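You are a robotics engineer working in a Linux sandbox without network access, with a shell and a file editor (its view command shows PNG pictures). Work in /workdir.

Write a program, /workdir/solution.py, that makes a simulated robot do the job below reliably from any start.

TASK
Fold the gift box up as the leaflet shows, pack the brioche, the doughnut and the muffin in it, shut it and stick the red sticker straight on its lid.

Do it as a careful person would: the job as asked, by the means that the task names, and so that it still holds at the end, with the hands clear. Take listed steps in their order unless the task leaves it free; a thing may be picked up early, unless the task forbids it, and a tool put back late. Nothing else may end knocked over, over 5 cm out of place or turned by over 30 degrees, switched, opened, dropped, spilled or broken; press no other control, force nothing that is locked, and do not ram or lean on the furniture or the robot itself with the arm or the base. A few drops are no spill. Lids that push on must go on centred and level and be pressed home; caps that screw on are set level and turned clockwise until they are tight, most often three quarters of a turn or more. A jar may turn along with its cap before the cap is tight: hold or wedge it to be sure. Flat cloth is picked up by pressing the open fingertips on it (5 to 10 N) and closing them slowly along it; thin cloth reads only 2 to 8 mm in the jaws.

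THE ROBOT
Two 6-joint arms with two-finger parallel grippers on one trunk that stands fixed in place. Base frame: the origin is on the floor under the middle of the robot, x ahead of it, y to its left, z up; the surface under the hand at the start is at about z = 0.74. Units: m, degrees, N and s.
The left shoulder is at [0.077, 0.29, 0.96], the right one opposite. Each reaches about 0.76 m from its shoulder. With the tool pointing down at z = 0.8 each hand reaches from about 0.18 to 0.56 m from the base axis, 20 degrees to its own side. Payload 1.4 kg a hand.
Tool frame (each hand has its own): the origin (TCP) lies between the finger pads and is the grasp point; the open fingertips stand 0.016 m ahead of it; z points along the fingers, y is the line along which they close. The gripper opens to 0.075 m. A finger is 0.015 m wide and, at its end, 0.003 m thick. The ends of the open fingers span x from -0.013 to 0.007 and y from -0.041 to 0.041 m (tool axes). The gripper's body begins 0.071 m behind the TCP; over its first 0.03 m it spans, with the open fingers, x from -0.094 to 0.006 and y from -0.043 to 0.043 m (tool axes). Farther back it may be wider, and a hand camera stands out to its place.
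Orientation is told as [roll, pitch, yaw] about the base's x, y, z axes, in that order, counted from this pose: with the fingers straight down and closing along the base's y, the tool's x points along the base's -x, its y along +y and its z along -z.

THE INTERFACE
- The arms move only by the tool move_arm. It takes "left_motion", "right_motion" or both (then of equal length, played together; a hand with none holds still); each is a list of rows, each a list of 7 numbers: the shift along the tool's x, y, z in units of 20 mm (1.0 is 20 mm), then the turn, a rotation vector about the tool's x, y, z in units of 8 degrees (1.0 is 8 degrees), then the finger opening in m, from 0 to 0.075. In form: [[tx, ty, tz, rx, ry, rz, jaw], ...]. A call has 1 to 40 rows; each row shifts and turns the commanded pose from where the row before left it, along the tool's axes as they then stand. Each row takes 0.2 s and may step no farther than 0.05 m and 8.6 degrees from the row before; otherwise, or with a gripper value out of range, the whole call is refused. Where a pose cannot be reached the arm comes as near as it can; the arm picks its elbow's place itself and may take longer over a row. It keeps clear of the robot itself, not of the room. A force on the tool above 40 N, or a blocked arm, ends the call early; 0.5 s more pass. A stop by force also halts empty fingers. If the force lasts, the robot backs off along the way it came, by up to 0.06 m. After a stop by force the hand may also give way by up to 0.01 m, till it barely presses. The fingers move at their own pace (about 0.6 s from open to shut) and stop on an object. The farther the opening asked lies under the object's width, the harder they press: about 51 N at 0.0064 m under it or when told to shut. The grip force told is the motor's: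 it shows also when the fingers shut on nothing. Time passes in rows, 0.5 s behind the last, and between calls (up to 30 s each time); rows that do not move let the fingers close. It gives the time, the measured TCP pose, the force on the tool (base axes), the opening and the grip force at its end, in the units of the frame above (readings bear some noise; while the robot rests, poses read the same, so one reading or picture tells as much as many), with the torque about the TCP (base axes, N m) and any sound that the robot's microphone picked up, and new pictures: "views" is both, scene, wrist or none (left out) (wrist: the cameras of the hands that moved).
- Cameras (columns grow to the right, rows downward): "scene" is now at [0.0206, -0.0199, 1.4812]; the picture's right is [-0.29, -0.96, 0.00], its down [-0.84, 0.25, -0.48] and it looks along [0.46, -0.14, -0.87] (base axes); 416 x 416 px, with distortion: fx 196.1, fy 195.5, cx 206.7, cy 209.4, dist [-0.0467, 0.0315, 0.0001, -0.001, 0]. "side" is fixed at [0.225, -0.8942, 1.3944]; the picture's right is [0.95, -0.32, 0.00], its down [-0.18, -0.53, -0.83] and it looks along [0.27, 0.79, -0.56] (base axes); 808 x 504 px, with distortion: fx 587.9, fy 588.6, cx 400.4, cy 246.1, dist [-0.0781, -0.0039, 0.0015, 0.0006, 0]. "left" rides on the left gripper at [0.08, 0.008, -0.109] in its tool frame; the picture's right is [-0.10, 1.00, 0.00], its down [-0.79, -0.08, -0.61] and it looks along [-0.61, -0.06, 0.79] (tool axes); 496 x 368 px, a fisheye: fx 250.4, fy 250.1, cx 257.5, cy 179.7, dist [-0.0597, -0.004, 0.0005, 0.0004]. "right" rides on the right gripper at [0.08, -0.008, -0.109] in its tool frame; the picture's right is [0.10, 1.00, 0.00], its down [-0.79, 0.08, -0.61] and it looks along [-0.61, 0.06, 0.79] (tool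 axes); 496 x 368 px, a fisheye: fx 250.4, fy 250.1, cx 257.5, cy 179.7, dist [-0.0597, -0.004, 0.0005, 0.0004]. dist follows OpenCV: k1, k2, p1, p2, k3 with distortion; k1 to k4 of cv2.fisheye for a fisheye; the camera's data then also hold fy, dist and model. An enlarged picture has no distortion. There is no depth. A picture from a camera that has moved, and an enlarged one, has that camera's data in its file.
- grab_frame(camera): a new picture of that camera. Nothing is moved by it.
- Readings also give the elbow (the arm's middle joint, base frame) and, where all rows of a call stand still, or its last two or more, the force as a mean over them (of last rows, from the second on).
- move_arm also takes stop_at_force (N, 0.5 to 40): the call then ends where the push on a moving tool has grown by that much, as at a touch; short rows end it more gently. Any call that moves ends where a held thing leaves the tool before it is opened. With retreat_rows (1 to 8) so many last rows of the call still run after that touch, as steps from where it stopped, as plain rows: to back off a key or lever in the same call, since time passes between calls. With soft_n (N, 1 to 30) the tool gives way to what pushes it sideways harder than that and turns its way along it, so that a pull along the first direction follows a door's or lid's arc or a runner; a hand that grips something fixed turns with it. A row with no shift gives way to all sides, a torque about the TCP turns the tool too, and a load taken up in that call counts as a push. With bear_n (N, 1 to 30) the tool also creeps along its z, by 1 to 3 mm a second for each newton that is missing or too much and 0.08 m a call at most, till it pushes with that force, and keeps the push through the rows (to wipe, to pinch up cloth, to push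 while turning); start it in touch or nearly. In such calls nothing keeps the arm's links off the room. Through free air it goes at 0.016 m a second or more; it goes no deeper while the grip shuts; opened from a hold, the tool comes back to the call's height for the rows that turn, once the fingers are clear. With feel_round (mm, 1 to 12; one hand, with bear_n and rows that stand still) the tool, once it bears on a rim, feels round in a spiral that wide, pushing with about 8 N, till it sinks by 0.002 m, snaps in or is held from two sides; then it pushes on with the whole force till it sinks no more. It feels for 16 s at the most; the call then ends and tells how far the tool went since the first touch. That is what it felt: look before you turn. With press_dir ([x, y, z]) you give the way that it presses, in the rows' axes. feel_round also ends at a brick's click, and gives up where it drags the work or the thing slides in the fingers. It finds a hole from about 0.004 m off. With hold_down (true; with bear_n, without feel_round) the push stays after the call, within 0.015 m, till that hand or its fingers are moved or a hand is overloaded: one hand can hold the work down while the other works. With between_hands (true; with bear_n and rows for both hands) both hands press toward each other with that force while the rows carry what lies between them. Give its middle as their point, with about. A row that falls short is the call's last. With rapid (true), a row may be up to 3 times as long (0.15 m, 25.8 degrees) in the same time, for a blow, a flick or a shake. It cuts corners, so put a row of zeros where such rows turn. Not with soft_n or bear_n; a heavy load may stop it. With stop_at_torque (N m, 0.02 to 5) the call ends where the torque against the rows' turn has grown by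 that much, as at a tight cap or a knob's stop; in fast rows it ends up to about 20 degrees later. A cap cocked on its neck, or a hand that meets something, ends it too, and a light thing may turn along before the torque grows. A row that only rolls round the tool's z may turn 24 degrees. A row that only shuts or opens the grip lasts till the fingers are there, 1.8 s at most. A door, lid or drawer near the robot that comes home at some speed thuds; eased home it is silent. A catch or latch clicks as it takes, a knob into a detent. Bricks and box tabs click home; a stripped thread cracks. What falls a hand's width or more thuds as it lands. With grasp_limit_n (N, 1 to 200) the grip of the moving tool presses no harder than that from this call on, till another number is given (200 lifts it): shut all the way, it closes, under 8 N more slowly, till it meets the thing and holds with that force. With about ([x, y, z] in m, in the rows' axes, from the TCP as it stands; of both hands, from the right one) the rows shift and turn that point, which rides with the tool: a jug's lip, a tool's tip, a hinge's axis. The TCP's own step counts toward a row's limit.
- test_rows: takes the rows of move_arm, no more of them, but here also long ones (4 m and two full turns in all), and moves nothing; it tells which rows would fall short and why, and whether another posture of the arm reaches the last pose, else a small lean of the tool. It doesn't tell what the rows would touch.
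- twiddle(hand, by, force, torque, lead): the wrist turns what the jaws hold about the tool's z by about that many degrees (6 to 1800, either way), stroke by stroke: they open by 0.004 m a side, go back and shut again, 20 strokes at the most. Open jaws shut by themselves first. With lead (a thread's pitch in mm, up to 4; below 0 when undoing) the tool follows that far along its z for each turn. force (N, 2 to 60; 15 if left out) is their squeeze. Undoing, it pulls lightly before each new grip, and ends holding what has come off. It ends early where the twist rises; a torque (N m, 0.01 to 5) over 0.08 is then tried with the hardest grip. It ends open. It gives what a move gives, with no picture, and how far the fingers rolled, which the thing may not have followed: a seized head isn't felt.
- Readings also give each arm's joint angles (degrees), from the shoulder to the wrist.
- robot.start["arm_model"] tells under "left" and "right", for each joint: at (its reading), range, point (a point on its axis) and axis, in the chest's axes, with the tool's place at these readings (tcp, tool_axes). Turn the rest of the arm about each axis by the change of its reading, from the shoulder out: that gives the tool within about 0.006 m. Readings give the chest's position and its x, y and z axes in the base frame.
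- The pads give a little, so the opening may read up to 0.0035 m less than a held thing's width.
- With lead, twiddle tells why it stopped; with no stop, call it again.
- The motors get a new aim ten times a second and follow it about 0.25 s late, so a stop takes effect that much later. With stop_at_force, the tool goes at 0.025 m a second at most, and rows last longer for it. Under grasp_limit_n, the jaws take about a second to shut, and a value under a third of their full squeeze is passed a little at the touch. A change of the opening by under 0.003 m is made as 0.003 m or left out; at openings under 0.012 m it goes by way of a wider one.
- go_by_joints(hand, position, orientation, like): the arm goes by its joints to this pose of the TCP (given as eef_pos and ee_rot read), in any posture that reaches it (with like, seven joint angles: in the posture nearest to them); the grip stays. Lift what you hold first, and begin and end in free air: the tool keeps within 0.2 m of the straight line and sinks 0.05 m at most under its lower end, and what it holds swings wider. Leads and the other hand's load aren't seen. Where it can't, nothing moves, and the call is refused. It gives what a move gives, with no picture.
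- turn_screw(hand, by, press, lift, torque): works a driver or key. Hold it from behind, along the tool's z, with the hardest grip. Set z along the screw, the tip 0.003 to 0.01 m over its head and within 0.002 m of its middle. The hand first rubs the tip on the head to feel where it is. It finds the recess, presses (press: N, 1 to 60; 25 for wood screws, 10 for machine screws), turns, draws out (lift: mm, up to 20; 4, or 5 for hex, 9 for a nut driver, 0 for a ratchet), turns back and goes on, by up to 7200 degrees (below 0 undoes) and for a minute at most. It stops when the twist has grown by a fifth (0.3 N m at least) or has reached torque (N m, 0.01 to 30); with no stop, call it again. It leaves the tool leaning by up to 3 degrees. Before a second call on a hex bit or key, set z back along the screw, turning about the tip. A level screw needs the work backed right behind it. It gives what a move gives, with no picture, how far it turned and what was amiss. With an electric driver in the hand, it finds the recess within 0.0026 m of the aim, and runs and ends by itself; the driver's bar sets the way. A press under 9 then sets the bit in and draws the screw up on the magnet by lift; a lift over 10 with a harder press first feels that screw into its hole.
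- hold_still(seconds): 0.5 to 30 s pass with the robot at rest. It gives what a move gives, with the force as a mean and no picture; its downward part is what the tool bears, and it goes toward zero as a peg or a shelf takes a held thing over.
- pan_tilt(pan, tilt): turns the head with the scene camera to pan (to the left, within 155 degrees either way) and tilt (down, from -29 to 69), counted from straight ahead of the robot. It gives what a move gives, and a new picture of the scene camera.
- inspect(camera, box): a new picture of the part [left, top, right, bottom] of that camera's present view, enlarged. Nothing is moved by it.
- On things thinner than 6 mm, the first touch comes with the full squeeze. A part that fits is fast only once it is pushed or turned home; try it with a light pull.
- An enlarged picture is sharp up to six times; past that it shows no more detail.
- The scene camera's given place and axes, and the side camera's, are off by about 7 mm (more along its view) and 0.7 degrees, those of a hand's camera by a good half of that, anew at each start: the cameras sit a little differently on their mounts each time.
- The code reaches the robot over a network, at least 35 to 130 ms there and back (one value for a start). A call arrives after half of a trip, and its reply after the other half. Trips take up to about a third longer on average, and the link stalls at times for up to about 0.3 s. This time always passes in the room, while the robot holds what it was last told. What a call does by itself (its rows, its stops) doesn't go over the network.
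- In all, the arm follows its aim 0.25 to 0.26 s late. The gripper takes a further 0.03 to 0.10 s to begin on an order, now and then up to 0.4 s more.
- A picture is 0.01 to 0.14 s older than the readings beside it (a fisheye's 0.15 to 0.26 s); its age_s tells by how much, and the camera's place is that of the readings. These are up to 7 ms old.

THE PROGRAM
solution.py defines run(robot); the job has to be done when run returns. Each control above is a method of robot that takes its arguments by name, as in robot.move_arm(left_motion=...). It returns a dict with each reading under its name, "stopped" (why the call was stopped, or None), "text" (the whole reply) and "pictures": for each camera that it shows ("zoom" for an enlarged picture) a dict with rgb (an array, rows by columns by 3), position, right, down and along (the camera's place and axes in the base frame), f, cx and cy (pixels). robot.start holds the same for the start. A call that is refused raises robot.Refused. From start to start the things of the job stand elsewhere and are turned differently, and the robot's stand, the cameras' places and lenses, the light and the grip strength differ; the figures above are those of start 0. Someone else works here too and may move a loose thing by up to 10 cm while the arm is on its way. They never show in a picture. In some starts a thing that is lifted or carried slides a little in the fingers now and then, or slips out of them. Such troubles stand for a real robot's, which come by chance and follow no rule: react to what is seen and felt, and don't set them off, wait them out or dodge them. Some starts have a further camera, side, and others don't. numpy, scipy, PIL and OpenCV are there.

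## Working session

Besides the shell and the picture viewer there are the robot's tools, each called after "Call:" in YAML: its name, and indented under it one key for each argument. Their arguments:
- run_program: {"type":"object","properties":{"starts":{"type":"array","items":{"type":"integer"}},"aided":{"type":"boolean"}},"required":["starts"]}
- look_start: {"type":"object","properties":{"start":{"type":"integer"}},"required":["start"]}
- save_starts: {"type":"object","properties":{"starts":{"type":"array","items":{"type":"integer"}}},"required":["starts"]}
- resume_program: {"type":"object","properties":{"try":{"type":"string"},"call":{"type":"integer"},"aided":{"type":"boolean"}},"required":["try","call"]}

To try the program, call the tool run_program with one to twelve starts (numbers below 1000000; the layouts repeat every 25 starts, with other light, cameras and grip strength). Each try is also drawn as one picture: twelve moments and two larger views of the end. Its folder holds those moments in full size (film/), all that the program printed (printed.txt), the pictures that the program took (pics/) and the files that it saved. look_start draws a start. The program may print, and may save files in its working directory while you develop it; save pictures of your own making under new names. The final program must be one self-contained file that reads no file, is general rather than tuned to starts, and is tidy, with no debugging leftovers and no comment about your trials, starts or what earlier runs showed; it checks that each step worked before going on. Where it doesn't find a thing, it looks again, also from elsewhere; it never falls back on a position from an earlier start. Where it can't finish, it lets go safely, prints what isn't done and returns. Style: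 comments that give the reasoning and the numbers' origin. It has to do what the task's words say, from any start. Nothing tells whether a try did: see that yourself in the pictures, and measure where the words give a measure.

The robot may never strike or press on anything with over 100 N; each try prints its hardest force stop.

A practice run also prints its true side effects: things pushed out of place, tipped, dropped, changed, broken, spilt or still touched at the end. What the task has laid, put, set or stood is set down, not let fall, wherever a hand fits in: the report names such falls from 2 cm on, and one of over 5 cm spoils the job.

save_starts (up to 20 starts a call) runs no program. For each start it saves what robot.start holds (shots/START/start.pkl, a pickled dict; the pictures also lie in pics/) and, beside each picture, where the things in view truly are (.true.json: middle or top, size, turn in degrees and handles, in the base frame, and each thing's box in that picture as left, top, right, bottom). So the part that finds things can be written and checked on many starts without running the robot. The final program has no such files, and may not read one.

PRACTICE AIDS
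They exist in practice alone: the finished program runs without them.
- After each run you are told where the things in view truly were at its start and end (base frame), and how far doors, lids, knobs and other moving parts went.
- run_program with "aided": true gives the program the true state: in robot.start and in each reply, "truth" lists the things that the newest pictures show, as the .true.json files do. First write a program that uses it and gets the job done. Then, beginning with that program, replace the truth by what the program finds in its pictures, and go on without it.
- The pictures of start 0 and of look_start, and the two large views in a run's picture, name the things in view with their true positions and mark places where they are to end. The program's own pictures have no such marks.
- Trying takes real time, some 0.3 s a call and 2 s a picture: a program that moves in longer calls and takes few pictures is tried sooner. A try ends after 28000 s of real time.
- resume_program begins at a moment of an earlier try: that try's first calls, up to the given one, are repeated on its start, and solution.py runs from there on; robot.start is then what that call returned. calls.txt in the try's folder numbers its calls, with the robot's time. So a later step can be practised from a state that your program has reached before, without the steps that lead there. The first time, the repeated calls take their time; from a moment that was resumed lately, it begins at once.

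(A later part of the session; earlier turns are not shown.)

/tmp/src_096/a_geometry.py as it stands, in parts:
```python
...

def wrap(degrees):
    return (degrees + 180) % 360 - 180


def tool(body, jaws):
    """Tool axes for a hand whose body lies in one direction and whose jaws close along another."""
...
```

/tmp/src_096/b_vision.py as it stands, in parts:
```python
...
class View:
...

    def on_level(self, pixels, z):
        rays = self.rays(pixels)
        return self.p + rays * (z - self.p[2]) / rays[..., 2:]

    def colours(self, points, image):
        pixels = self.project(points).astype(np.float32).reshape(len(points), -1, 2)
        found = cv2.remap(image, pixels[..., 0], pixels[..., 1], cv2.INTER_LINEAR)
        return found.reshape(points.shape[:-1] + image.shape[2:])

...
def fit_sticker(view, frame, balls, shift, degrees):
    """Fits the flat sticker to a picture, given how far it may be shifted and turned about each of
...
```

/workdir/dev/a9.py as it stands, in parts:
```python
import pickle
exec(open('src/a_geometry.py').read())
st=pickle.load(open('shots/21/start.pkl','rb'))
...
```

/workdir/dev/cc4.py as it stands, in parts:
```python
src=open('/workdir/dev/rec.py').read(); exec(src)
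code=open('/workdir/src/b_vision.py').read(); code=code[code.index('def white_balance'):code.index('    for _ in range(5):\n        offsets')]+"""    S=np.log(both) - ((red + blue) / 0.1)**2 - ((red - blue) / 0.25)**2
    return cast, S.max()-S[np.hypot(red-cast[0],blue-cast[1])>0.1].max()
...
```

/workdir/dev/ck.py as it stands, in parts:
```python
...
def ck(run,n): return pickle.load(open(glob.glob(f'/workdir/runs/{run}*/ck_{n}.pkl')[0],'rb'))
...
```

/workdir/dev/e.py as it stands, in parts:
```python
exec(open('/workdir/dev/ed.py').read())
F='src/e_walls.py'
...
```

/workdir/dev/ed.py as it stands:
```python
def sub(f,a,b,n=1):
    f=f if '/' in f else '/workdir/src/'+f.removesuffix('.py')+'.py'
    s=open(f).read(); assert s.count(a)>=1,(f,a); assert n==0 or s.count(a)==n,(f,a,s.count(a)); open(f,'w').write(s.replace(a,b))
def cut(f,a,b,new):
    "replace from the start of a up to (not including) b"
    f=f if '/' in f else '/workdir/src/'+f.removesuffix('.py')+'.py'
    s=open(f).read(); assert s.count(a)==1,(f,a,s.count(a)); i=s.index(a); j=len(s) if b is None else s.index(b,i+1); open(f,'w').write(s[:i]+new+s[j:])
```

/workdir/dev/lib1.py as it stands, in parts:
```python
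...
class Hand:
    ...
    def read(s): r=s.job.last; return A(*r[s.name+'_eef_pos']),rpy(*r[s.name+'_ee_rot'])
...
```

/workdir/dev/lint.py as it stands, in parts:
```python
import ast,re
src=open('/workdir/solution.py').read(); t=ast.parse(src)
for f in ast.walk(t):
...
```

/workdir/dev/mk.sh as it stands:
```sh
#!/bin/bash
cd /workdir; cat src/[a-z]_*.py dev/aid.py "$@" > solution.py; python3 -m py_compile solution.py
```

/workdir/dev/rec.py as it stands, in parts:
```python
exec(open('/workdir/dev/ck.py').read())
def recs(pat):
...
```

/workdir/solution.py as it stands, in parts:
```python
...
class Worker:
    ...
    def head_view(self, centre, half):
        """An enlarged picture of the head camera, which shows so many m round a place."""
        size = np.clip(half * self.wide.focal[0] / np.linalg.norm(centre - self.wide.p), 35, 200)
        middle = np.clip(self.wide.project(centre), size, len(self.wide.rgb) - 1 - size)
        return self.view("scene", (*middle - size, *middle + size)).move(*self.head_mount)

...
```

```bash
cd /workdir; cat > /tmp/e3.py <<'E'
exec(open('/workdir/dev/ed.py').read())
sub('a_geometry.py','''def wrap(degrees):
    return (degrees + 180) % 360 - 180


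''','')
cut('b_vision.py','    def on_level(self','    def colours(self','')
for f in ('dev/aid.py','dev/ck.py'):
    open('/workdir/'+f,'a').write('\n\ndef wrap(degrees):\n    return (degrees + 180) % 360 - 180\n')
E
python3 /tmp/e3.py
cat > dev/clean.sh <<'E'
#!/bin/bash
cd /workdir; cat src/[a-z]_*.py | grep -vE '^\s*self\.(job\.)?note' | sed 's/for attempt in range(6)/for _ in range(6)/; s/seen, share = fit_sticker(self.head_view(lid.p/_, share = fit_sticker(self.head_view(lid.p/' > solution.py; python3 -m py_compile solution.py && echo built $(wc -l < solution.py); python3 dev/lint.py
E
dev/clean.sh; cp solution.py /tmp/solution_096.py; rm -rf /tmp/src_096; cp -r src /tmp/src_096
```

```text
built 2539
undefined set()
attrs set()
```

Call:
run_program:
  starts: [319,320,321,322,323,324,325,326,327,328,329,330]

```text
start 319: the program ran to its end; ended at 1139 s after 743 calls; force stops 0; side effects: none; picture: runs/097_start319/film.png
truly, at the start (base frame, m): gift box middle [0.394, -0.132, 0.741], turned -24.0 degrees; brioche middle [0.295, 0.195, 0.757]; gift box inside top [0.395, -0.128, 0.742], turned -24.0 degrees; doughnut middle [0.386, 0.196, 0.758]; muffin middle [0.475, 0.192, 0.758]; red sticker middle [0.302, -0.383, 0.815], turned -71.0 degrees; gift box left lid wing middle [0.34, 0.066, 0.741], turned to 0.0 degrees (shut 90.0, open 0.0); gift box left back ear middle [0.3, -0.006, 0.741], turned to 0.0 degrees (shut 90.0, open 0.0); label feeder middle [0.348, -0.367, 0.777], turned -71.0 degrees; gift box lid middle [0.457, 0.014, 0.741], turned to -0.0 degrees (shut 90.0, open 0.0); cocoa bun packet middle [0.355, -0.74, 0.819], turned -90.0 degrees; gift box tuck flap middle [0.488, 0.083, 0.741], turned to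 -0.0 degrees (shut 90.0, open 0.0); gift box left outer wall middle [0.262, -0.074, 0.741], turned to -0.0 degrees (shut 90.0, open 0.0); gift box left wall top middle [0.234, -0.062, 0.741], turned to -0.0 degrees (shut 90.0, open 0.0); gift box left inner wall middle [0.207, -0.05, 0.741], turned to -0.0 degrees (shut 90.0, open 0.0); gift box back wall middle [0.426, -0.058, 0.741], turned to -0.0 degrees (shut 90.0, open 0.0)
truly, at the end (base frame, m): gift box middle [0.338, 0.067, 0.741], turned -53.0 degrees; brioche middle [0.374, 0.007, 0.759]; gift box inside top [0.341, 0.069, 0.742], turned -53.0 degrees; doughnut middle [0.336, 0.046, 0.76]; muffin middle [0.305, 0.093, 0.76]; red sticker middle [0.339, 0.064, 0.796], turned -51.0 degrees; label feeder middle [0.348, -0.367, 0.777], turned -71.0 degrees; gift box left wall top middle [0.269, 0.157, 0.797], turned to 88.6 degrees (shut 90.0, open 0.0); gift box left back ear middle [0.292, 0.175, 0.767], turned to 89.5 degrees (shut 90.0, open 0.0); gift box left outer wall middle [0.268, 0.159, 0.769], turned to 89.5 degrees (shut 90.0, open 0.0); gift box left inner wall middle [0.27, 0.155, 0.77], turned to 91.2 degrees (shut 90.0, open 0.0); gift box left lid wing middle [0.275, 0.149, 0.774], turned to 100.0 degrees (shut 90.0, open 0.0); gift box left front ear middle [0.245, 0.139, 0.768], turned to 89.5 degrees (shut 90.0, open 0.0); cocoa bun packet middle [0.355, -0.74, 0.819], turned -90.0 degrees; gift box back wall middle [0.379, 0.098, 0.769], turned to 90.9 degrees (shut 90.0, open 0.0); gift box lid middle [0.338, 0.067, 0.795], turned to 91.4 degrees (shut 90.0, open 0.0)
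truly, parts that move: gift box left lid wing turns from 90 (shut) to 0 (open) degrees: 0 at the start, 0 to 172 on the way, 100 at the end; gift box left back ear turns from 90 (shut) to 0 (open) degrees: 0 at the start, -2 to 165.9 on the way, 89.5 at the end; gift box lid turns from 90 (shut) to 0 (open) degrees: -0 at the start, -2.1 to 91.5 on the way, 91.4 at the end; gift box tuck flap turns from 90 (shut) to 0 (open) degrees: -0 at the start, -1.4 to 114.3 on the way, 88.1 at the end; gift box left outer wall turns from 90 (shut) to 0 (open) degrees: -0 at the start, -2.3 to 90.5 on the way, 89.5 at the end; gift box left wall top turns from 90 (shut) to 0 (open) degrees: -0 at the start, -0.4 to 103.6 on the way, 88.6 at the end; gift box left inner wall turns from 90 (shut) to 0 (open) degrees: -0 at the start, -0.4 to 108.7 on the way, 91.2 at the end; gift box back wall turns from 90 (shut) to 0 (open) degrees: -0 at the start, -0 to 142.6 on the way, 90.9 at the end
Done.

start 320: the program ran to its end; ended at 1227 s after 826 calls; force stops 0; side effects: none; picture: runs/097_start320/film.png
truly, at the start (base frame, m): gift box middle [0.346, -0.069, 0.741], turned -39.0 degrees; brioche middle [0.295, 0.195, 0.757]; gift box inside top [0.349, -0.066, 0.742], turned -39.0 degrees; doughnut middle [0.386, 0.196, 0.758]; muffin middle [0.475, 0.192, 0.758]; red sticker middle [0.269, -0.365, 0.815], turned -73.0 degrees; gift box left lid wing middle [0.348, 0.136, 0.741], turned to 0.0 degrees (shut 90.0, open 0.0); gift box tuck flap middle [0.494, 0.113, 0.741], turned to -0.0 degrees (shut 90.0, open 0.0); gift box left back ear middle [0.29, 0.077, 0.741], turned to 0.0 degrees (shut 90.0, open 0.0); gift box lid middle [0.447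, 0.054, 0.741], turned to -0.0 degrees (shut 90.0, open 0.0); gift box front wall middle [0.296, -0.131, 0.741], turned to 0.0 degrees (shut 90.0, open 0.0); gift box left front ear middle [0.191, -0.044, 0.741], turned to -0.0 degrees (shut 90.0, open 0.0); gift box back wall middle [0.397, -0.007, 0.741], turned to -0.0 degrees (shut 90.0, open 0.0); gift box left outer wall middle [0.235, 0.021, 0.741], turned to -0.0 degrees (shut 90.0, open 0.0); gift box left wall top middle [0.211, 0.04, 0.741], turned to -0.0 degrees (shut 90.0, open 0.0); gift box left inner wall middle [0.188, 0.059, 0.741], turned to -0.0 degrees (shut 90.0, open 0.0)
truly, at the end (base frame, m): gift box middle [0.361, -0.036, 0.741], turned -80.0 degrees; brioche middle [0.368, -0.11, 0.759]; gift box inside top [0.365, -0.036, 0.742], turned -80.0 degrees; doughnut middle [0.35, 0.006, 0.76]; muffin middle [0.358, -0.056, 0.76]; red sticker middle [0.36, -0.039, 0.796], turned -79.0 degrees; label feeder middle [0.314, -0.351, 0.777], turned -73.0 degrees; gift box right wall top middle [0.381, -0.148, 0.797], turned to 79.9 degrees (shut 90.0, open 0.0); gift box right outer wall middle [0.382, -0.151, 0.769], turned to 89.6 degrees (shut 90.0, open 0.0); gift box right inner wall middle [0.381, -0.146, 0.77], turned to 99.3 degrees (shut 90.0, open 0.0); gift box right lid wing middle [0.38, -0.14, 0.774], turned to 95.8 degrees (shut 90.0, open 0.0); cocoa bun packet middle [0.355, -0.74, 0.819], turned -90.0 degrees; gift box left wall top middle [0.341, 0.076, 0.797], turned to 89.8 degrees (shut 90.0, open 0.0); gift box left outer wall middle [0.341, 0.078, 0.769], turned to 89.5 degrees (shut 90.0, open 0.0); gift box left back ear middle [0.37, 0.081, 0.767], turned to 89.5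 degrees (shut 90.0, open 0.0); sugared bun packet middle [0.445, -0.74, 0.819], turned -85.0 degrees
truly, parts that move: gift box left lid wing turns from 90 (shut) to 0 (open) degrees: 0 at the start, 0 to 172 on the way, 95.8 at the end; gift box tuck flap turns from 90 (shut) to 0 (open) degrees: -0 at the start, -1.3 to 112.9 on the way, 88 at the end; gift box left back ear turns from 90 (shut) to 0 (open) degrees: 0 at the start, -2.5 to 167.4 on the way, 89.5 at the end; gift box lid turns from 90 (shut) to 0 (open) degrees: -0 at the start, -2 to 91.5 on the way, 91.5 at the end; gift box front wall turns from 90 (shut) to 0 (open) degrees: 0 at the start, 0 to 138 on the way, 89.4 at the end; gift box left front ear turns from 90 (shut) to 0 (open) degrees: -0 at the start, -1.5 to 159 on the way, 89.5 at the end; gift box back wall turns from 90 (shut) to 0 (open) degrees: -0 at the start, -0 to 142.9 on the way, 90.8 at the end; gift box left outer wall turns from 90 (shut) to 0 (open) degrees: -0 at the start, -4.6 to 90.5 on the way, 89.5 at the end
Trying to stick the sticker on: the left camera does not find the sticker.
Done.

start 321: the program ran to its end; ended at 1000 s after 665 calls; force stops 0; side effects: none; picture: runs/097_start321/film.png
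truly, at the start (base frame, m): gift box middle [0.389, -0.005, 0.741], turned -88.0 degrees; brioche middle [0.395, 0.295, 0.757]; gift box inside top [0.393, -0.005, 0.742], turned -88.0 degrees; doughnut middle [0.486, 0.296, 0.758]; muffin middle [0.575, 0.292, 0.758]; red sticker middle [0.529, -0.349, 0.815], turned -90.0 degrees; cocoa bun packet middle [0.455, -0.64, 0.819], turned -90.0 degrees; gift box left front ear middle [0.306, 0.129, 0.741], turned to -0.0 degrees (shut 90.0, open 0.0); green label clip middle [0.36, -0.695, 0.777], turned -90.0 degrees; gift box left wall top middle [0.383, 0.169, 0.741], turned to 0.0 degrees (shut 90.0, open 0.0); gift box left inner wall middle [0.383, 0.199, 0.741], turned to 0.0 degrees (shut 90.0, open 0.0); gift box left outer wall middle [0.384, 0.139, 0.741], turned to 0.0 degrees (shut 90.0, open 0.0); sugared bun packet middle [0.545, -0.64, 0.819], turned -85.0 degrees; label feeder middle [0.577, -0.35, 0.777], turned -90.0 degrees; gift box left back ear middle [0.463, 0.133, 0.741], turned to 0.0 degrees (shut 90.0, open 0.0); gift box front wall middle [0.309, -0.007, 0.741], turned to -0.0 degrees (shut 90.0, open 0.0)
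truly, at the end (base frame, m): gift box middle [0.385, -0.085, 0.741], turned -102.0 degrees; brioche middle [0.376, -0.154, 0.759]; gift box inside top [0.389, -0.086, 0.742], turned -102.0 degrees; doughnut middle [0.392, -0.1, 0.759]; muffin middle [0.401, -0.044, 0.76]; red sticker middle [0.387, -0.083, 0.796], turned -101.0 degrees; gift box right wall top middle [0.362, -0.197, 0.797], turned to 91.8 degrees (shut 90.0, open 0.0); gift box right outer wall middle [0.362, -0.199, 0.769], turned to 89.5 degrees (shut 90.0, open 0.0); gift box right front ear middle [0.333, -0.19, 0.768], turned to 89.5 degrees (shut 90.0, open 0.0); gift box right inner wall middle [0.363, -0.194, 0.769], turned to 88.1 degrees (shut 90.0, open 0.0); gift box right lid wing middle [0.364, -0.189, 0.774], turned to 95.0 degrees (shut 90.0, open 0.0); gift box right back ear middle [0.391, -0.202, 0.767], turned to 89.5 degrees (shut 90.0, open 0.0); cocoa bun packet middle [0.455, -0.64, 0.819], turned -90.0 degrees; green label clip middle [0.36, -0.695, 0.777], turned -90.0 degrees; label feeder middle [0.577, -0.35, 0.777], turned -90.0 degrees; sugared bun packet middle [0.545, -0.64, 0.819], turned -85.0 degrees
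truly, parts that move: gift box left front ear turns from 90 (shut) to 0 (open) degrees: -0 at the start, -1 to 158.1 on the way, 89.5 at the end; gift box left wall top turns from 90 (shut) to 0 (open) degrees: 0 at the start, -0.3 to 88.8 on the way, 87 at the end; gift box left inner wall turns from 90 (shut) to 0 (open) degrees: 0 at the start, -0.2 to 104 on the way, 92.2 at the end; gift box left outer wall turns from 90 (shut) to 0 (open) degrees: 0 at the start, -3.4 to 90.6 on the way, 89.5 at the end; gift box left back ear turns from 90 (shut) to 0 (open) degrees: 0 at the start, -2.3 to 155.5 on the way, 89.5 at the end; gift box front wall turns from 90 (shut) to 0 (open) degrees: -0 at the start, -0 to 137.2 on the way, 89.4 at the end; gift box right inner wall turns from 90 (shut) to 0 (open) degrees: 0 at the start, 0 to 107.9 on the way, 88.1 at the end; gift box right wall top turns from 90 (shut) to 0 (open) degrees: 0 at the start, -0.1 to 103.4 on the way, 91.8 at the end
Trying to shut the lid: the left hand cannot reach.
Done.

start 322: the program ran to its end; ended at 1348 s after 862 calls; force stops 1, the hardest at 40 N; side effects: none; picture: runs/097_start322/film.png
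truly, at the start (base frame, m): gift box middle [0.377, 0.016, 0.741], turned -90.0 degrees; brioche middle [0.395, 0.245, 0.757]; gift box inside top [0.381, 0.016, 0.742], turned -90.0 degrees; doughnut middle [0.486, 0.246, 0.758]; muffin middle [0.575, 0.242, 0.758]; red sticker middle [0.497, -0.392, 0.815], turned -74.0 degrees; gift box left outer wall middle [0.376, 0.16, 0.741], turned to 0.0 degrees (shut 90.0, open 0.0); gift box left wall top middle [0.376, 0.19, 0.741], turned to 0.0 degrees (shut 90.0, open 0.0); gift box left inner wall middle [0.376, 0.22, 0.741], turned to 0.0 degrees (shut 90.0, open 0.0); gift box left front ear middle [0.298, 0.151, 0.741], turned to -0.0 degrees (shut 90.0, open 0.0); gift box left back ear middle [0.455, 0.152, 0.741], turned to 0.0 degrees (shut 90.0, open 0.0); gift box front wall middle [0.297, 0.015, 0.741], turned to -0.0 degrees (shut 90.0, open 0.0); cocoa bun packet middle [0.455, -0.69, 0.819], turned -90.0 degrees; gift box back wall middle [0.457, 0.016, 0.741], turned to -0.0 degrees (shut 90.0, open 0.0); gift box left lid wing middle [0.536, 0.145, 0.741], turned to 0.0 degrees (shut 90.0, open 0.0); label feeder middle [0.543, -0.379, 0.777], turned -74.0 degrees
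truly, at the end (base frame, m): gift box middle [0.381, -0.092, 0.741], turned -98.0 degrees; brioche middle [0.383, -0.089, 0.755]; gift box inside top [0.385, -0.093, 0.742], turned -98.0 degrees; doughnut middle [0.372, -0.154, 0.756]; muffin middle [0.388, -0.04, 0.76]; red sticker middle [0.381, -0.09, 0.796], turned -98.0 degrees; gift box right wall top middle [0.364, -0.205, 0.797], turned to 85.3 degrees (shut 90.0, open 0.0); gift box right front ear middle [0.335, -0.2, 0.768], turned to 89.5 degrees (shut 90.0, open 0.0); gift box right outer wall middle [0.364, -0.207, 0.769], turned to 89.5 degrees (shut 90.0, open 0.0); gift box right inner wall middle [0.365, -0.202, 0.77], turned to 94.0 degrees (shut 90.0, open 0.0); gift box right lid wing middle [0.365, -0.197, 0.774], turned to 95.6 degrees (shut 90.0, open 0.0); gift box right back ear middle [0.393, -0.209, 0.767], turned to 89.5 degrees (shut 90.0, open 0.0); label feeder middle [0.543, -0.379, 0.777], turned -74.0 degrees; cocoa bun packet middle [0.455, -0.69, 0.819], turned -90.0 degrees; gift box lid middle [0.381, -0.092, 0.795], turned to 91.3 degrees (shut 90.0, open 0.0); gift box front wall middle [0.329, -0.085, 0.769], turned to 89.4 degrees (shut 90.0, open 0.0)
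truly, parts that move: gift box left outer wall turns from 90 (shut) to 0 (open) degrees: 0 at the start, -2.1 to 90.5 on the way, 89.5 at the end; gift box left wall top turns from 90 (shut) to 0 (open) degrees: 0 at the start, -3.9 to 103.6 on the way, 88.5 at the end; gift box left inner wall turns from 90 (shut) to 0 (open) degrees: 0 at the start, -5.7 to 100.4 on the way, 90.8 at the end; gift box left front ear turns from 90 (shut) to 0 (open) degrees: -0 at the start, -1.2 to 158.7 on the way, 89.5 at the end; gift box left back ear turns from 90 (shut) to 0 (open) degrees: 0 at the start, -1.2 to 167.6 on the way, 89.5 at the end; gift box front wall turns from 90 (shut) to 0 (open) degrees: -0 at the start, -3.3 to 137.9 on the way, 89.4 at the end; gift box back wall turns from 90 (shut) to 0 (open) degrees: -0 at the start, -0.6 to 142.3 on the way, 91 at the end; gift box left lid wing turns from 90 (shut) to 0 (open) degrees: 0 at the start, 0 to 172 on the way, 95.8 at the end
Trying to pack the pastries: the left hand cannot reach.
Trying to pack the pastries: the left hand cannot reach.
Done.

start 323: the program ran to its end; ended at 1504 s after 973 calls; force stops 1, the hardest at 40 N; side effects: none; picture: runs/097_start323/film.png
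truly, at the start (base frame, m): gift box middle [0.417, 0.08, 0.741], turned 55.0 degrees; brioche middle [0.293, 0.292, 0.759]; gift box inside top [0.414, 0.082, 0.742], turned 55.0 degrees; doughnut middle [0.383, 0.293, 0.761]; muffin middle [0.475, 0.292, 0.758]; red sticker middle [0.348, -0.281, 0.815], turned -97.0 degrees; label feeder middle [0.396, -0.286, 0.777], turned -97.0 degrees; gift box right lid wing middle [0.36, 0.277, 0.741], turned to -0.4 degrees (shut 90.0, open 0.0); gift box tuck flap middle [0.226, 0.215, 0.742], turned to -0.0 degrees (shut 90.0, open 0.0); gift box lid middle [0.288, 0.171, 0.741], turned to 0.1 degrees (shut 90.0, open 0.0); cocoa bun packet middle [0.355, -0.64, 0.819], turned -90.0 degrees; gift box right back ear middle [0.432, 0.236, 0.741], turned to -0.0 degrees (shut 90.0, open 0.0); gift box back wall middle [0.352, 0.126, 0.741], turned to 0.2 degrees (shut 90.0, open 0.0); sugared bun packet middle [0.445, -0.64, 0.819], turned -85.0 degrees; gift box left lid wing middle [0.213, 0.067, 0.741], turned to -0.0 degrees (shut 90.0, open 0.0); gift box right outer wall middle [0.5, 0.197, 0.741], turned to -0.0 degrees (shut 90.0, open 0.0)
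truly, at the end (base frame, m): gift box middle [0.375, 0.07, 0.741], turned -83.0 degrees; brioche middle [0.387, 0.002, 0.757]; gift box inside top [0.379, 0.07, 0.742], turned -83.0 degrees; doughnut middle [0.36, 0.053, 0.757]; muffin middle [0.364, 0.118, 0.76]; red sticker middle [0.372, 0.072, 0.796], turned -83.0 degrees; label feeder middle [0.396, -0.286, 0.777], turned -97.0 degrees; cocoa bun packet middle [0.355, -0.64, 0.819], turned -90.0 degrees; gift box left wall top middle [0.361, 0.183, 0.797], turned to 87.1 degrees (shut 90.0, open 0.0); gift box left outer wall middle [0.361, 0.185, 0.769], turned to 89.5 degrees (shut 90.0, open 0.0); gift box left front ear middle [0.332, 0.179, 0.768], turned to 89.5 degrees (shut 90.0, open 0.0); sugared bun packet middle [0.445, -0.64, 0.819], turned -85.0 degrees; gift box left inner wall middle [0.362, 0.18, 0.77], turned to 92.1 degrees (shut 90.0, open 0.0); gift box left lid wing middle [0.362, 0.175, 0.774], turned to 94.8 degrees (shut 90.0, open 0.0); gift box left back ear middle [0.39, 0.186, 0.767], turned to 89.5 degrees (shut 90.0, open 0.0); green label clip middle [0.26, -0.695, 0.777], turned -90.0 degrees
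truly, parts that move: gift box right lid wing turns from 90 (shut) to 0 (open) degrees: -0.4 at the start, -0.4 to 172 on the way, 101.6 at the end; gift box tuck flap turns from 90 (shut) to 0 (open) degrees: -0 at the start, -1.4 to 114.2 on the way, 88 at the end; gift box lid turns from 90 (shut) to 0 (open) degrees: 0.1 at the start, -1.9 to 91.5 on the way, 91.5 at the end; gift box right back ear turns from 90 (shut) to 0 (open) degrees: -0 at the start, -2 to 161.9 on the way, 89.5 at the end; gift box back wall turns from 90 (shut) to 0 (open) degrees: 0.2 at the start, -0.1 to 142.6 on the way, 90.8 at the end; gift box left lid wing turns from 90 (shut) to 0 (open) degrees: -0 at the start, -0 to 172 on the way, 94.8 at the end; gift box right outer wall turns from 90 (shut) to 0 (open) degrees: -0 at the start, -2.1 to 90.5 on the way, 89.5 at the end; gift box left inner wall turns from 90 (shut) to 0 (open) degrees: -0 at the start, -0 to 108.4 on the way, 92.1 at the end
Done.

start 324: the program ran to its end; ended at 1434 s after 919 calls; force stops 0; side effects: none; picture: runs/097_start324/film.png
truly, at the start (base frame, m): gift box middle [0.465, -0.012, 0.741], turned -96.0 degrees; brioche middle [0.445, 0.195, 0.757]; gift box inside top [0.469, -0.013, 0.742], turned -96.0 degrees; doughnut middle [0.536, 0.196, 0.758]; muffin middle [0.625, 0.192, 0.758]; red sticker middle [0.569, -0.365, 0.815], turned -104.0 degrees; gift box left front ear middle [0.4, 0.131, 0.741], turned to -0.0 degrees (shut 90.0, open 0.0); gift box left inner wall middle [0.485, 0.191, 0.741], turned to 0.0 degrees (shut 90.0, open 0.0); gift box left wall top middle [0.482, 0.161, 0.741], turned to 0.0 degrees (shut 90.0, open 0.0); gift box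 left outer wall middle [0.479, 0.131, 0.741], turned to 0.0 degrees (shut 90.0, open 0.0); gift box front wall middle [0.386, -0.005, 0.741], turned to 0.0 degrees (shut 90.0, open 0.0); gift box left back ear middle [0.556, 0.116, 0.741], turned to 0.0 degrees (shut 90.0, open 0.0); cocoa bun packet middle [0.505, -0.74, 0.819], turned -90.0 degrees; green label clip middle [0.41, -0.795, 0.777], turned -90.0 degrees; label feeder middle [0.615, -0.377, 0.777], turned -104.0 degrees; gift box back wall middle [0.545, -0.02, 0.741], turned to -0.0 degrees (shut 90.0, open 0.0)
truly, at the end (base frame, m): gift box middle [0.426, -0.098, 0.741], turned -91.0 degrees; brioche middle [0.42, -0.167, 0.756]; gift box inside top [0.43, -0.098, 0.742], turned -91.0 degrees; doughnut middle [0.424, -0.107, 0.757]; muffin middle [0.424, -0.05, 0.76]; red sticker middle [0.429, -0.104, 0.796], turned -89.0 degrees; gift box right wall top middle [0.425, -0.212, 0.797], turned to 91.5 degrees (shut 90.0, open 0.0); gift box right outer wall middle [0.425, -0.214, 0.769], turned to 89.5 degrees (shut 90.0, open 0.0); gift box right inner wall middle [0.425, -0.21, 0.769], turned to 88.3 degrees (shut 90.0, open 0.0); gift box right lid wing middle [0.425, -0.204, 0.774], turned to 95.6 degrees (shut 90.0, open 0.0); gift box right back ear middle [0.454, -0.212, 0.767], turned to 89.5 degrees (shut 90.0, open 0.0); gift box front wall middle [0.374, -0.098, 0.769], turned to 89.4 degrees (shut 90.0, open 0.0); gift box tuck flap middle [0.376, -0.098, 0.768], turned to 88.1 degrees (shut 90.0, open 0.0); gift box lid middle [0.427, -0.098, 0.795], turned to 91.4 degrees (shut 90.0, open 0.0); label feeder middle [0.615, -0.377, 0.777], turned -104.0 degrees; gift box back wall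 middle [0.478, -0.099, 0.769], turned to 90.9 degrees (shut 90.0, open 0.0)
truly, parts that move: gift box left front ear turns from 90 (shut) to 0 (open) degrees: -0 at the start, -0.7 to 156.7 on the way, 89.5 at the end; gift box left inner wall turns from 90 (shut) to 0 (open) degrees: 0 at the start, -0.9 to 109.1 on the way, 91.8 at the end; gift box left wall top turns from 90 (shut) to 0 (open) degrees: 0 at the start, -0.8 to 93.8 on the way, 87.6 at the end; gift box left outer wall turns from 90 (shut) to 0 (open) degrees: 0 at the start, 0 to 91.4 on the way, 89.5 at the end; gift box front wall turns from 90 (shut) to 0 (open) degrees: 0 at the start, 0 to 138.2 on the way, 89.4 at the end; gift box left back ear turns from 90 (shut) to 0 (open) degrees: 0 at the start, 0 to 156.4 on the way, 89.5 at the end; gift box back wall turns from 90 (shut) to 0 (open) degrees: -0 at the start, -0.6 to 142.6 on the way, 90.9 at the end; gift box right inner wall turns from 90 (shut) to 0 (open) degrees: 0 at the start, -0.1 to 106.8 on the way, 88.3 at the end
Done.

start 325: the program ran to its end; ended at 1054 s after 712 calls; force stops 0; side effects: none; picture: runs/097_start325/film.png
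truly, at the start (base frame, m): gift box middle [0.453, -0.144, 0.741], turned -75.0 degrees; brioche middle [0.395, 0.195, 0.757]; gift box inside top [0.457, -0.143, 0.742], turned -75.0 degrees; doughnut middle [0.486, 0.196, 0.758]; muffin middle [0.575, 0.192, 0.758]; red sticker middle [0.411, -0.456, 0.815], turned -96.0 degrees; gift box left front ear middle [0.343, -0.032, 0.741], turned to -0.0 degrees (shut 90.0, open 0.0); label feeder middle [0.459, -0.461, 0.777], turned -96.0 degrees; gift box left inner wall middle [0.402, 0.054, 0.741], turned to 0.0 degrees (shut 90.0, open 0.0); gift box left wall top middle [0.409, 0.025, 0.741], turned to 0.0 degrees (shut 90.0, open 0.0); gift box left outer wall middle [0.417, -0.004, 0.741], turned to 0.0 degrees (shut 90.0, open 0.0); cocoa bun packet middle [0.455, -0.74, 0.819], turned -90.0 degrees; green label clip middle [0.36, -0.795, 0.777], turned -90.0 degrees; gift box left back ear middle [0.495, 0.008, 0.741], turned to 0.0 degrees (shut 90.0, open 0.0); gift box front wall middle [0.376, -0.164, 0.741], turned to 0.0 degrees (shut 90.0, open 0.0); sugared bun packet middle [0.545, -0.74, 0.819], turned -85.0 degrees
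truly, at the end (base frame, m): gift box middle [0.37, -0.068, 0.741], turned -97.0 degrees; brioche middle [0.374, -0.084, 0.759]; gift box inside top [0.374, -0.068, 0.742], turned -97.0 degrees; doughnut middle [0.352, -0.138, 0.76]; muffin middle [0.377, -0.021, 0.76]; red sticker middle [0.37, -0.067, 0.796], turned -96.0 degrees; label feeder middle [0.459, -0.461, 0.777], turned -96.0 degrees; gift box right wall top middle [0.356, -0.181, 0.797], turned to 88.4 degrees (shut 90.0, open 0.0); gift box right front ear middle [0.326, -0.177, 0.768], turned to 89.5 degrees (shut 90.0, open 0.0); gift box right outer wall middle [0.355, -0.183, 0.769], turned to 89.5 degrees (shut 90.0, open 0.0); gift box right inner wall middle [0.356, -0.178, 0.77], turned to 91.2 degrees (shut 90.0, open 0.0); gift box right lid wing middle [0.356, -0.172, 0.774], turned to 95.5 degrees (shut 90.0, open 0.0); gift box right back ear middle [0.384, -0.184, 0.767], turned to 89.5 degrees (shut 90.0, open 0.0); gift box lid middle [0.37, -0.068, 0.795], turned to 91.4 degrees (shut 90.0, open 0.0); cocoa bun packet middle [0.455, -0.74, 0.819], turned -90.0 degrees; gift box front wall middle [0.318, -0.061, 0.769], turned to 89.4 degrees (shut 90.0, open 0.0)
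truly, parts that move: gift box left front ear turns from 90 (shut) to 0 (open) degrees: -0 at the start, -1.4 to 159.6 on the way, 89.5 at the end; gift box left inner wall turns from 90 (shut) to 0 (open) degrees: 0 at the start, -0.1 to 108.2 on the way, 91.2 at the end; gift box left wall top turns from 90 (shut) to 0 (open) degrees: 0 at the start, -0.2 to 96.3 on the way, 88.3 at the end; gift box left outer wall turns from 90 (shut) to 0 (open) degrees: 0 at the start, -2.2 to 90.5 on the way, 89.5 at the end; gift box left back ear turns from 90 (shut) to 0 (open) degrees: 0 at the start, -2.2 to 154.5 on the way, 89.5 at the end; gift box front wall turns from 90 (shut) to 0 (open) degrees: 0 at the start, -0.1 to 138.6 on the way, 89.4 at the end; gift box right front ear turns from 90 (shut) to 0 (open) degrees: -0 at the start, -1 to 166.8 on the way, 89.5 at the end; gift box right inner wall turns from 90 (shut) to 0 (open) degrees: 0 at the start, 0 to 107.7 on the way, 91.2 at the end
Done.

start 326: the program ran to its end; ended at 1067 s after 701 calls; force stops 0; side effects: none; picture: runs/097_start326/film.png
truly, at the start (base frame, m): gift box middle [0.389, -0.061, 0.741], turned -171.0 degrees; brioche middle [0.245, 0.195, 0.757]; gift box inside top [0.39, -0.065, 0.742], turned -171.0 degrees; doughnut middle [0.336, 0.196, 0.758]; muffin middle [0.425, 0.192, 0.758]; red sticker middle [0.218, -0.483, 0.815], turned -98.0 degrees; label feeder middle [0.265, -0.49, 0.777], turned -98.0 degrees; gift box front wall middle [0.377, 0.018, 0.741], turned to -0.0 degrees (shut 90.0, open 0.0); gift box right front ear middle [0.243, -0.003, 0.741], turned to 0.0 degrees (shut 90.0, open 0.0); cocoa bun packet middle [0.305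, -0.74, 0.819], turned -90.0 degrees; sugared bun packet middle [0.395, -0.74, 0.819], turned -85.0 degrees; gift box right outer wall middle [0.247, -0.082, 0.741], turned to -0.0 degrees (shut 90.0, open 0.0); gift box left front ear middle [0.512, 0.037, 0.741], turned to -0.0 degrees (shut 90.0, open 0.0); gift box right wall top middle [0.217, -0.086, 0.741], turned to 0.0 degrees (shut 90.0, open 0.0); golden bun packet middle [0.485, -0.74, 0.819], turned -87.0 degrees; gift box right inner wall middle [0.187, -0.091, 0.741], turned to 0.0 degrees (shut 90.0, open 0.0)
truly, at the end (base frame, m): gift box middle [0.31, 0.027, 0.741], turned -60.0 degrees; brioche middle [0.338, -0.039, 0.759]; gift box inside top [0.313, 0.029, 0.742], turned -60.0 degrees; doughnut middle [0.319, 0.014, 0.76]; muffin middle [0.29, 0.064, 0.76]; red sticker middle [0.31, 0.028, 0.796], turned -61.0 degrees; label feeder middle [0.265, -0.49, 0.777], turned -98.0 degrees; gift box left wall top middle [0.254, 0.126, 0.797], turned to 87.8 degrees (shut 90.0, open 0.0); gift box left back ear middle [0.279, 0.141, 0.767], turned to 89.5 degrees (shut 90.0, open 0.0); gift box left outer wall middle [0.253, 0.128, 0.769], turned to 89.5 degrees (shut 90.0, open 0.0); gift box left inner wall middle [0.255, 0.124, 0.77], turned to 91.5 degrees (shut 90.0, open 0.0); gift box left lid wing middle [0.257, 0.119, 0.774], turned to 95.3 degrees (shut 90.0, open 0.0); cocoa bun packet middle [0.305, -0.74, 0.819], turned -90.0 degrees; gift box left front ear middle [0.228, 0.112, 0.768], turned to 89.5 degrees (shut 90.0, open 0.0); sugared bun packet middle [0.395, -0.74, 0.819], turned -85.0 degrees; gift box right front ear middle [0.34, -0.086, 0.768], turned to 89.5 degrees (shut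 90.0, open 0.0)
truly, parts that move: gift box front wall turns from 90 (shut) to 0 (open) degrees: -0 at the start, -0.7 to 127.8 on the way, 89.3 at the end; gift box right front ear turns from 90 (shut) to 0 (open) degrees: 0 at the start, 0 to 155.7 on the way, 89.5 at the end; gift box right outer wall turns from 90 (shut) to 0 (open) degrees: -0 at the start, -0 to 90.5 on the way, 89.5 at the end; gift box left front ear turns from 90 (shut) to 0 (open) degrees: -0 at the start, -2.2 to 159 on the way, 89.5 at the end; gift box right wall top turns from 90 (shut) to 0 (open) degrees: 0 at the start, 0 to 88.9 on the way, 86.1 at the end; gift box right inner wall turns from 90 (shut) to 0 (open) degrees: 0 at the start, 0 to 108.3 on the way, 93.1 at the end; gift box tuck flap turns from 90 (shut) to 0 (open) degrees: -0 at the start, -1.3 to 125.7 on the way, 88.4 at the end; gift box right lid wing turns from 90 (shut) to 0 (open) degrees: 0 at the start, 0 to 172 on the way, 95.4 at the end
Done.

start 327: the program ran to its end; ended at 1178 s after 801 calls; force stops 1, the hardest at 40 N; side effects: none; picture: runs/097_start327/film.png
truly, at the start (base frame, m): gift box middle [0.283, -0.051, 0.741], turned -112.0 degrees; brioche middle [0.245, 0.245, 0.757]; gift box inside top [0.286, -0.053, 0.742], turned -112.0 degrees; doughnut middle [0.336, 0.246, 0.758]; muffin middle [0.425, 0.242, 0.758]; red sticker middle [0.235, -0.383, 0.815], turned -119.0 degrees; gift box back wall middle [0.357, -0.082, 0.741], turned to -0.0 degrees (shut 90.0, open 0.0); gift box right back ear middle [0.303, -0.207, 0.741], turned to 0.0 degrees (shut 90.0, open 0.0); gift box left inner wall middle [0.36, 0.137, 0.741], turned to 0.0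 degrees (shut 90.0, open 0.0); gift box left wall top middle [0.349, 0.11, 0.741], turned to 0.0 degrees (shut 90.0, open 0.0); gift box left front ear middle [0.262, 0.104, 0.741], turned to -0.0 degrees (shut 90.0, open 0.0); gift box left outer wall middle [0.337, 0.082, 0.741], turned to 0.0 degrees (shut 90.0, open 0.0); gift box right outer wall middle [0.228, -0.184, 0.741], turned to 0.0 degrees (shut 90.0, open 0.0); gift box lid middle [0.43, -0.112, 0.741], turned to -0.0 degrees (shut 90.0, open 0.0); gift box right lid wing middle [0.382, -0.231, 0.741], turned to 0.0 degrees (shut 90.0, open 0.0); gift box right wall top middle [0.216, -0.213, 0.741], turned to 0.0 degrees (shut 90.0, open 0.0)
truly, at the end (base frame, m): gift box middle [0.427, 0.049, 0.741], turned -35.0 degrees; brioche middle [0.482, 0.001, 0.759]; gift box inside top [0.429, 0.052, 0.742], turned -35.0 degrees; doughnut middle [0.429, 0.029, 0.76]; muffin middle [0.389, 0.074, 0.76]; red sticker middle [0.425, 0.047, 0.796], turned -34.0 degrees; label feeder middle [0.277, -0.406, 0.777], turned -119.0 degrees; cocoa bun packet middle [0.305, -0.69, 0.819], turned -90.0 degrees; sugared bun packet middle [0.395, -0.69, 0.819], turned -85.0 degrees; gift box left wall top middle [0.334, 0.114, 0.797], turned to 96.8 degrees (shut 90.0, open 0.0); gift box left back ear middle [0.351, 0.138, 0.767], turned to 89.5 degrees (shut 90.0, open 0.0); gift box left outer wall middle [0.332, 0.116, 0.769], turned to 89.6 degrees (shut 90.0, open 0.0); gift box left inner wall middle [0.336, 0.113, 0.769], turned to 83.6 degrees (shut 90.0, open 0.0); gift box left lid wing middle [0.341, 0.109, 0.774], turned to 94.8 degrees (shut 90.0, open 0.0); gift box left front ear middle [0.317,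 0.09, 0.768], turned to 89.5 degrees (shut 90.0, open 0.0); golden bun packet middle [0.485, -0.69, 0.819], turned -87.0 degrees
truly, parts that move: gift box back wall turns from 90 (shut) to 0 (open) degrees: -0 at the start, -0 to 143 on the way, 91 at the end; gift box right back ear turns from 90 (shut) to 0 (open) degrees: 0 at the start, -3.4 to 161.5 on the way, 89.5 at the end; gift box left inner wall turns from 90 (shut) to 0 (open) degrees: 0 at the start, 0 to 105 on the way, 83.6 at the end; gift box left wall top turns from 90 (shut) to 0 (open) degrees: 0 at the start, 0 to 103.8 on the way, 96.8 at the end; gift box left front ear turns from 90 (shut) to 0 (open) degrees: -0 at the start, -0 to 162.1 on the way, 89.5 at the end; gift box left outer wall turns from 90 (shut) to 0 (open) degrees: 0 at the start, 0 to 90.5 on the way, 89.6 at the end; gift box right outer wall turns from 90 (shut) to 0 (open) degrees: 0 at the start, -4.5 to 91.7 on the way, 89.5 at the end; gift box lid turns from 90 (shut) to 0 (open) degrees: -0 at the start, -2.6 to 91.4 on the way, 91.3 at the end
Trying to raise the back wall: an arm stopped: stopped in row 10 (right hand): the force on the tool passed its limit at 40 N (the readings are from after the stop); the commanded pose is now the measured one.
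Trying to stick the sticker on: an arm stopped: right hand out of reach, approached as far as the arm can: row 1 (row 1: the arm would meet the robot's body; short by 0.033 m and 1.0 degrees).
Trying to stick the sticker on: an arm stopped: right hand out of reach, approached as far as the arm can: row 1 (row 1: the arm would meet the robot's body; short by 0.007 m and 0.0 degrees).
Done.

start 328: the program ran to its end; ended at 1125 s after 652 calls; force stops 0; side effects: none; picture: runs/097_start328/film.png
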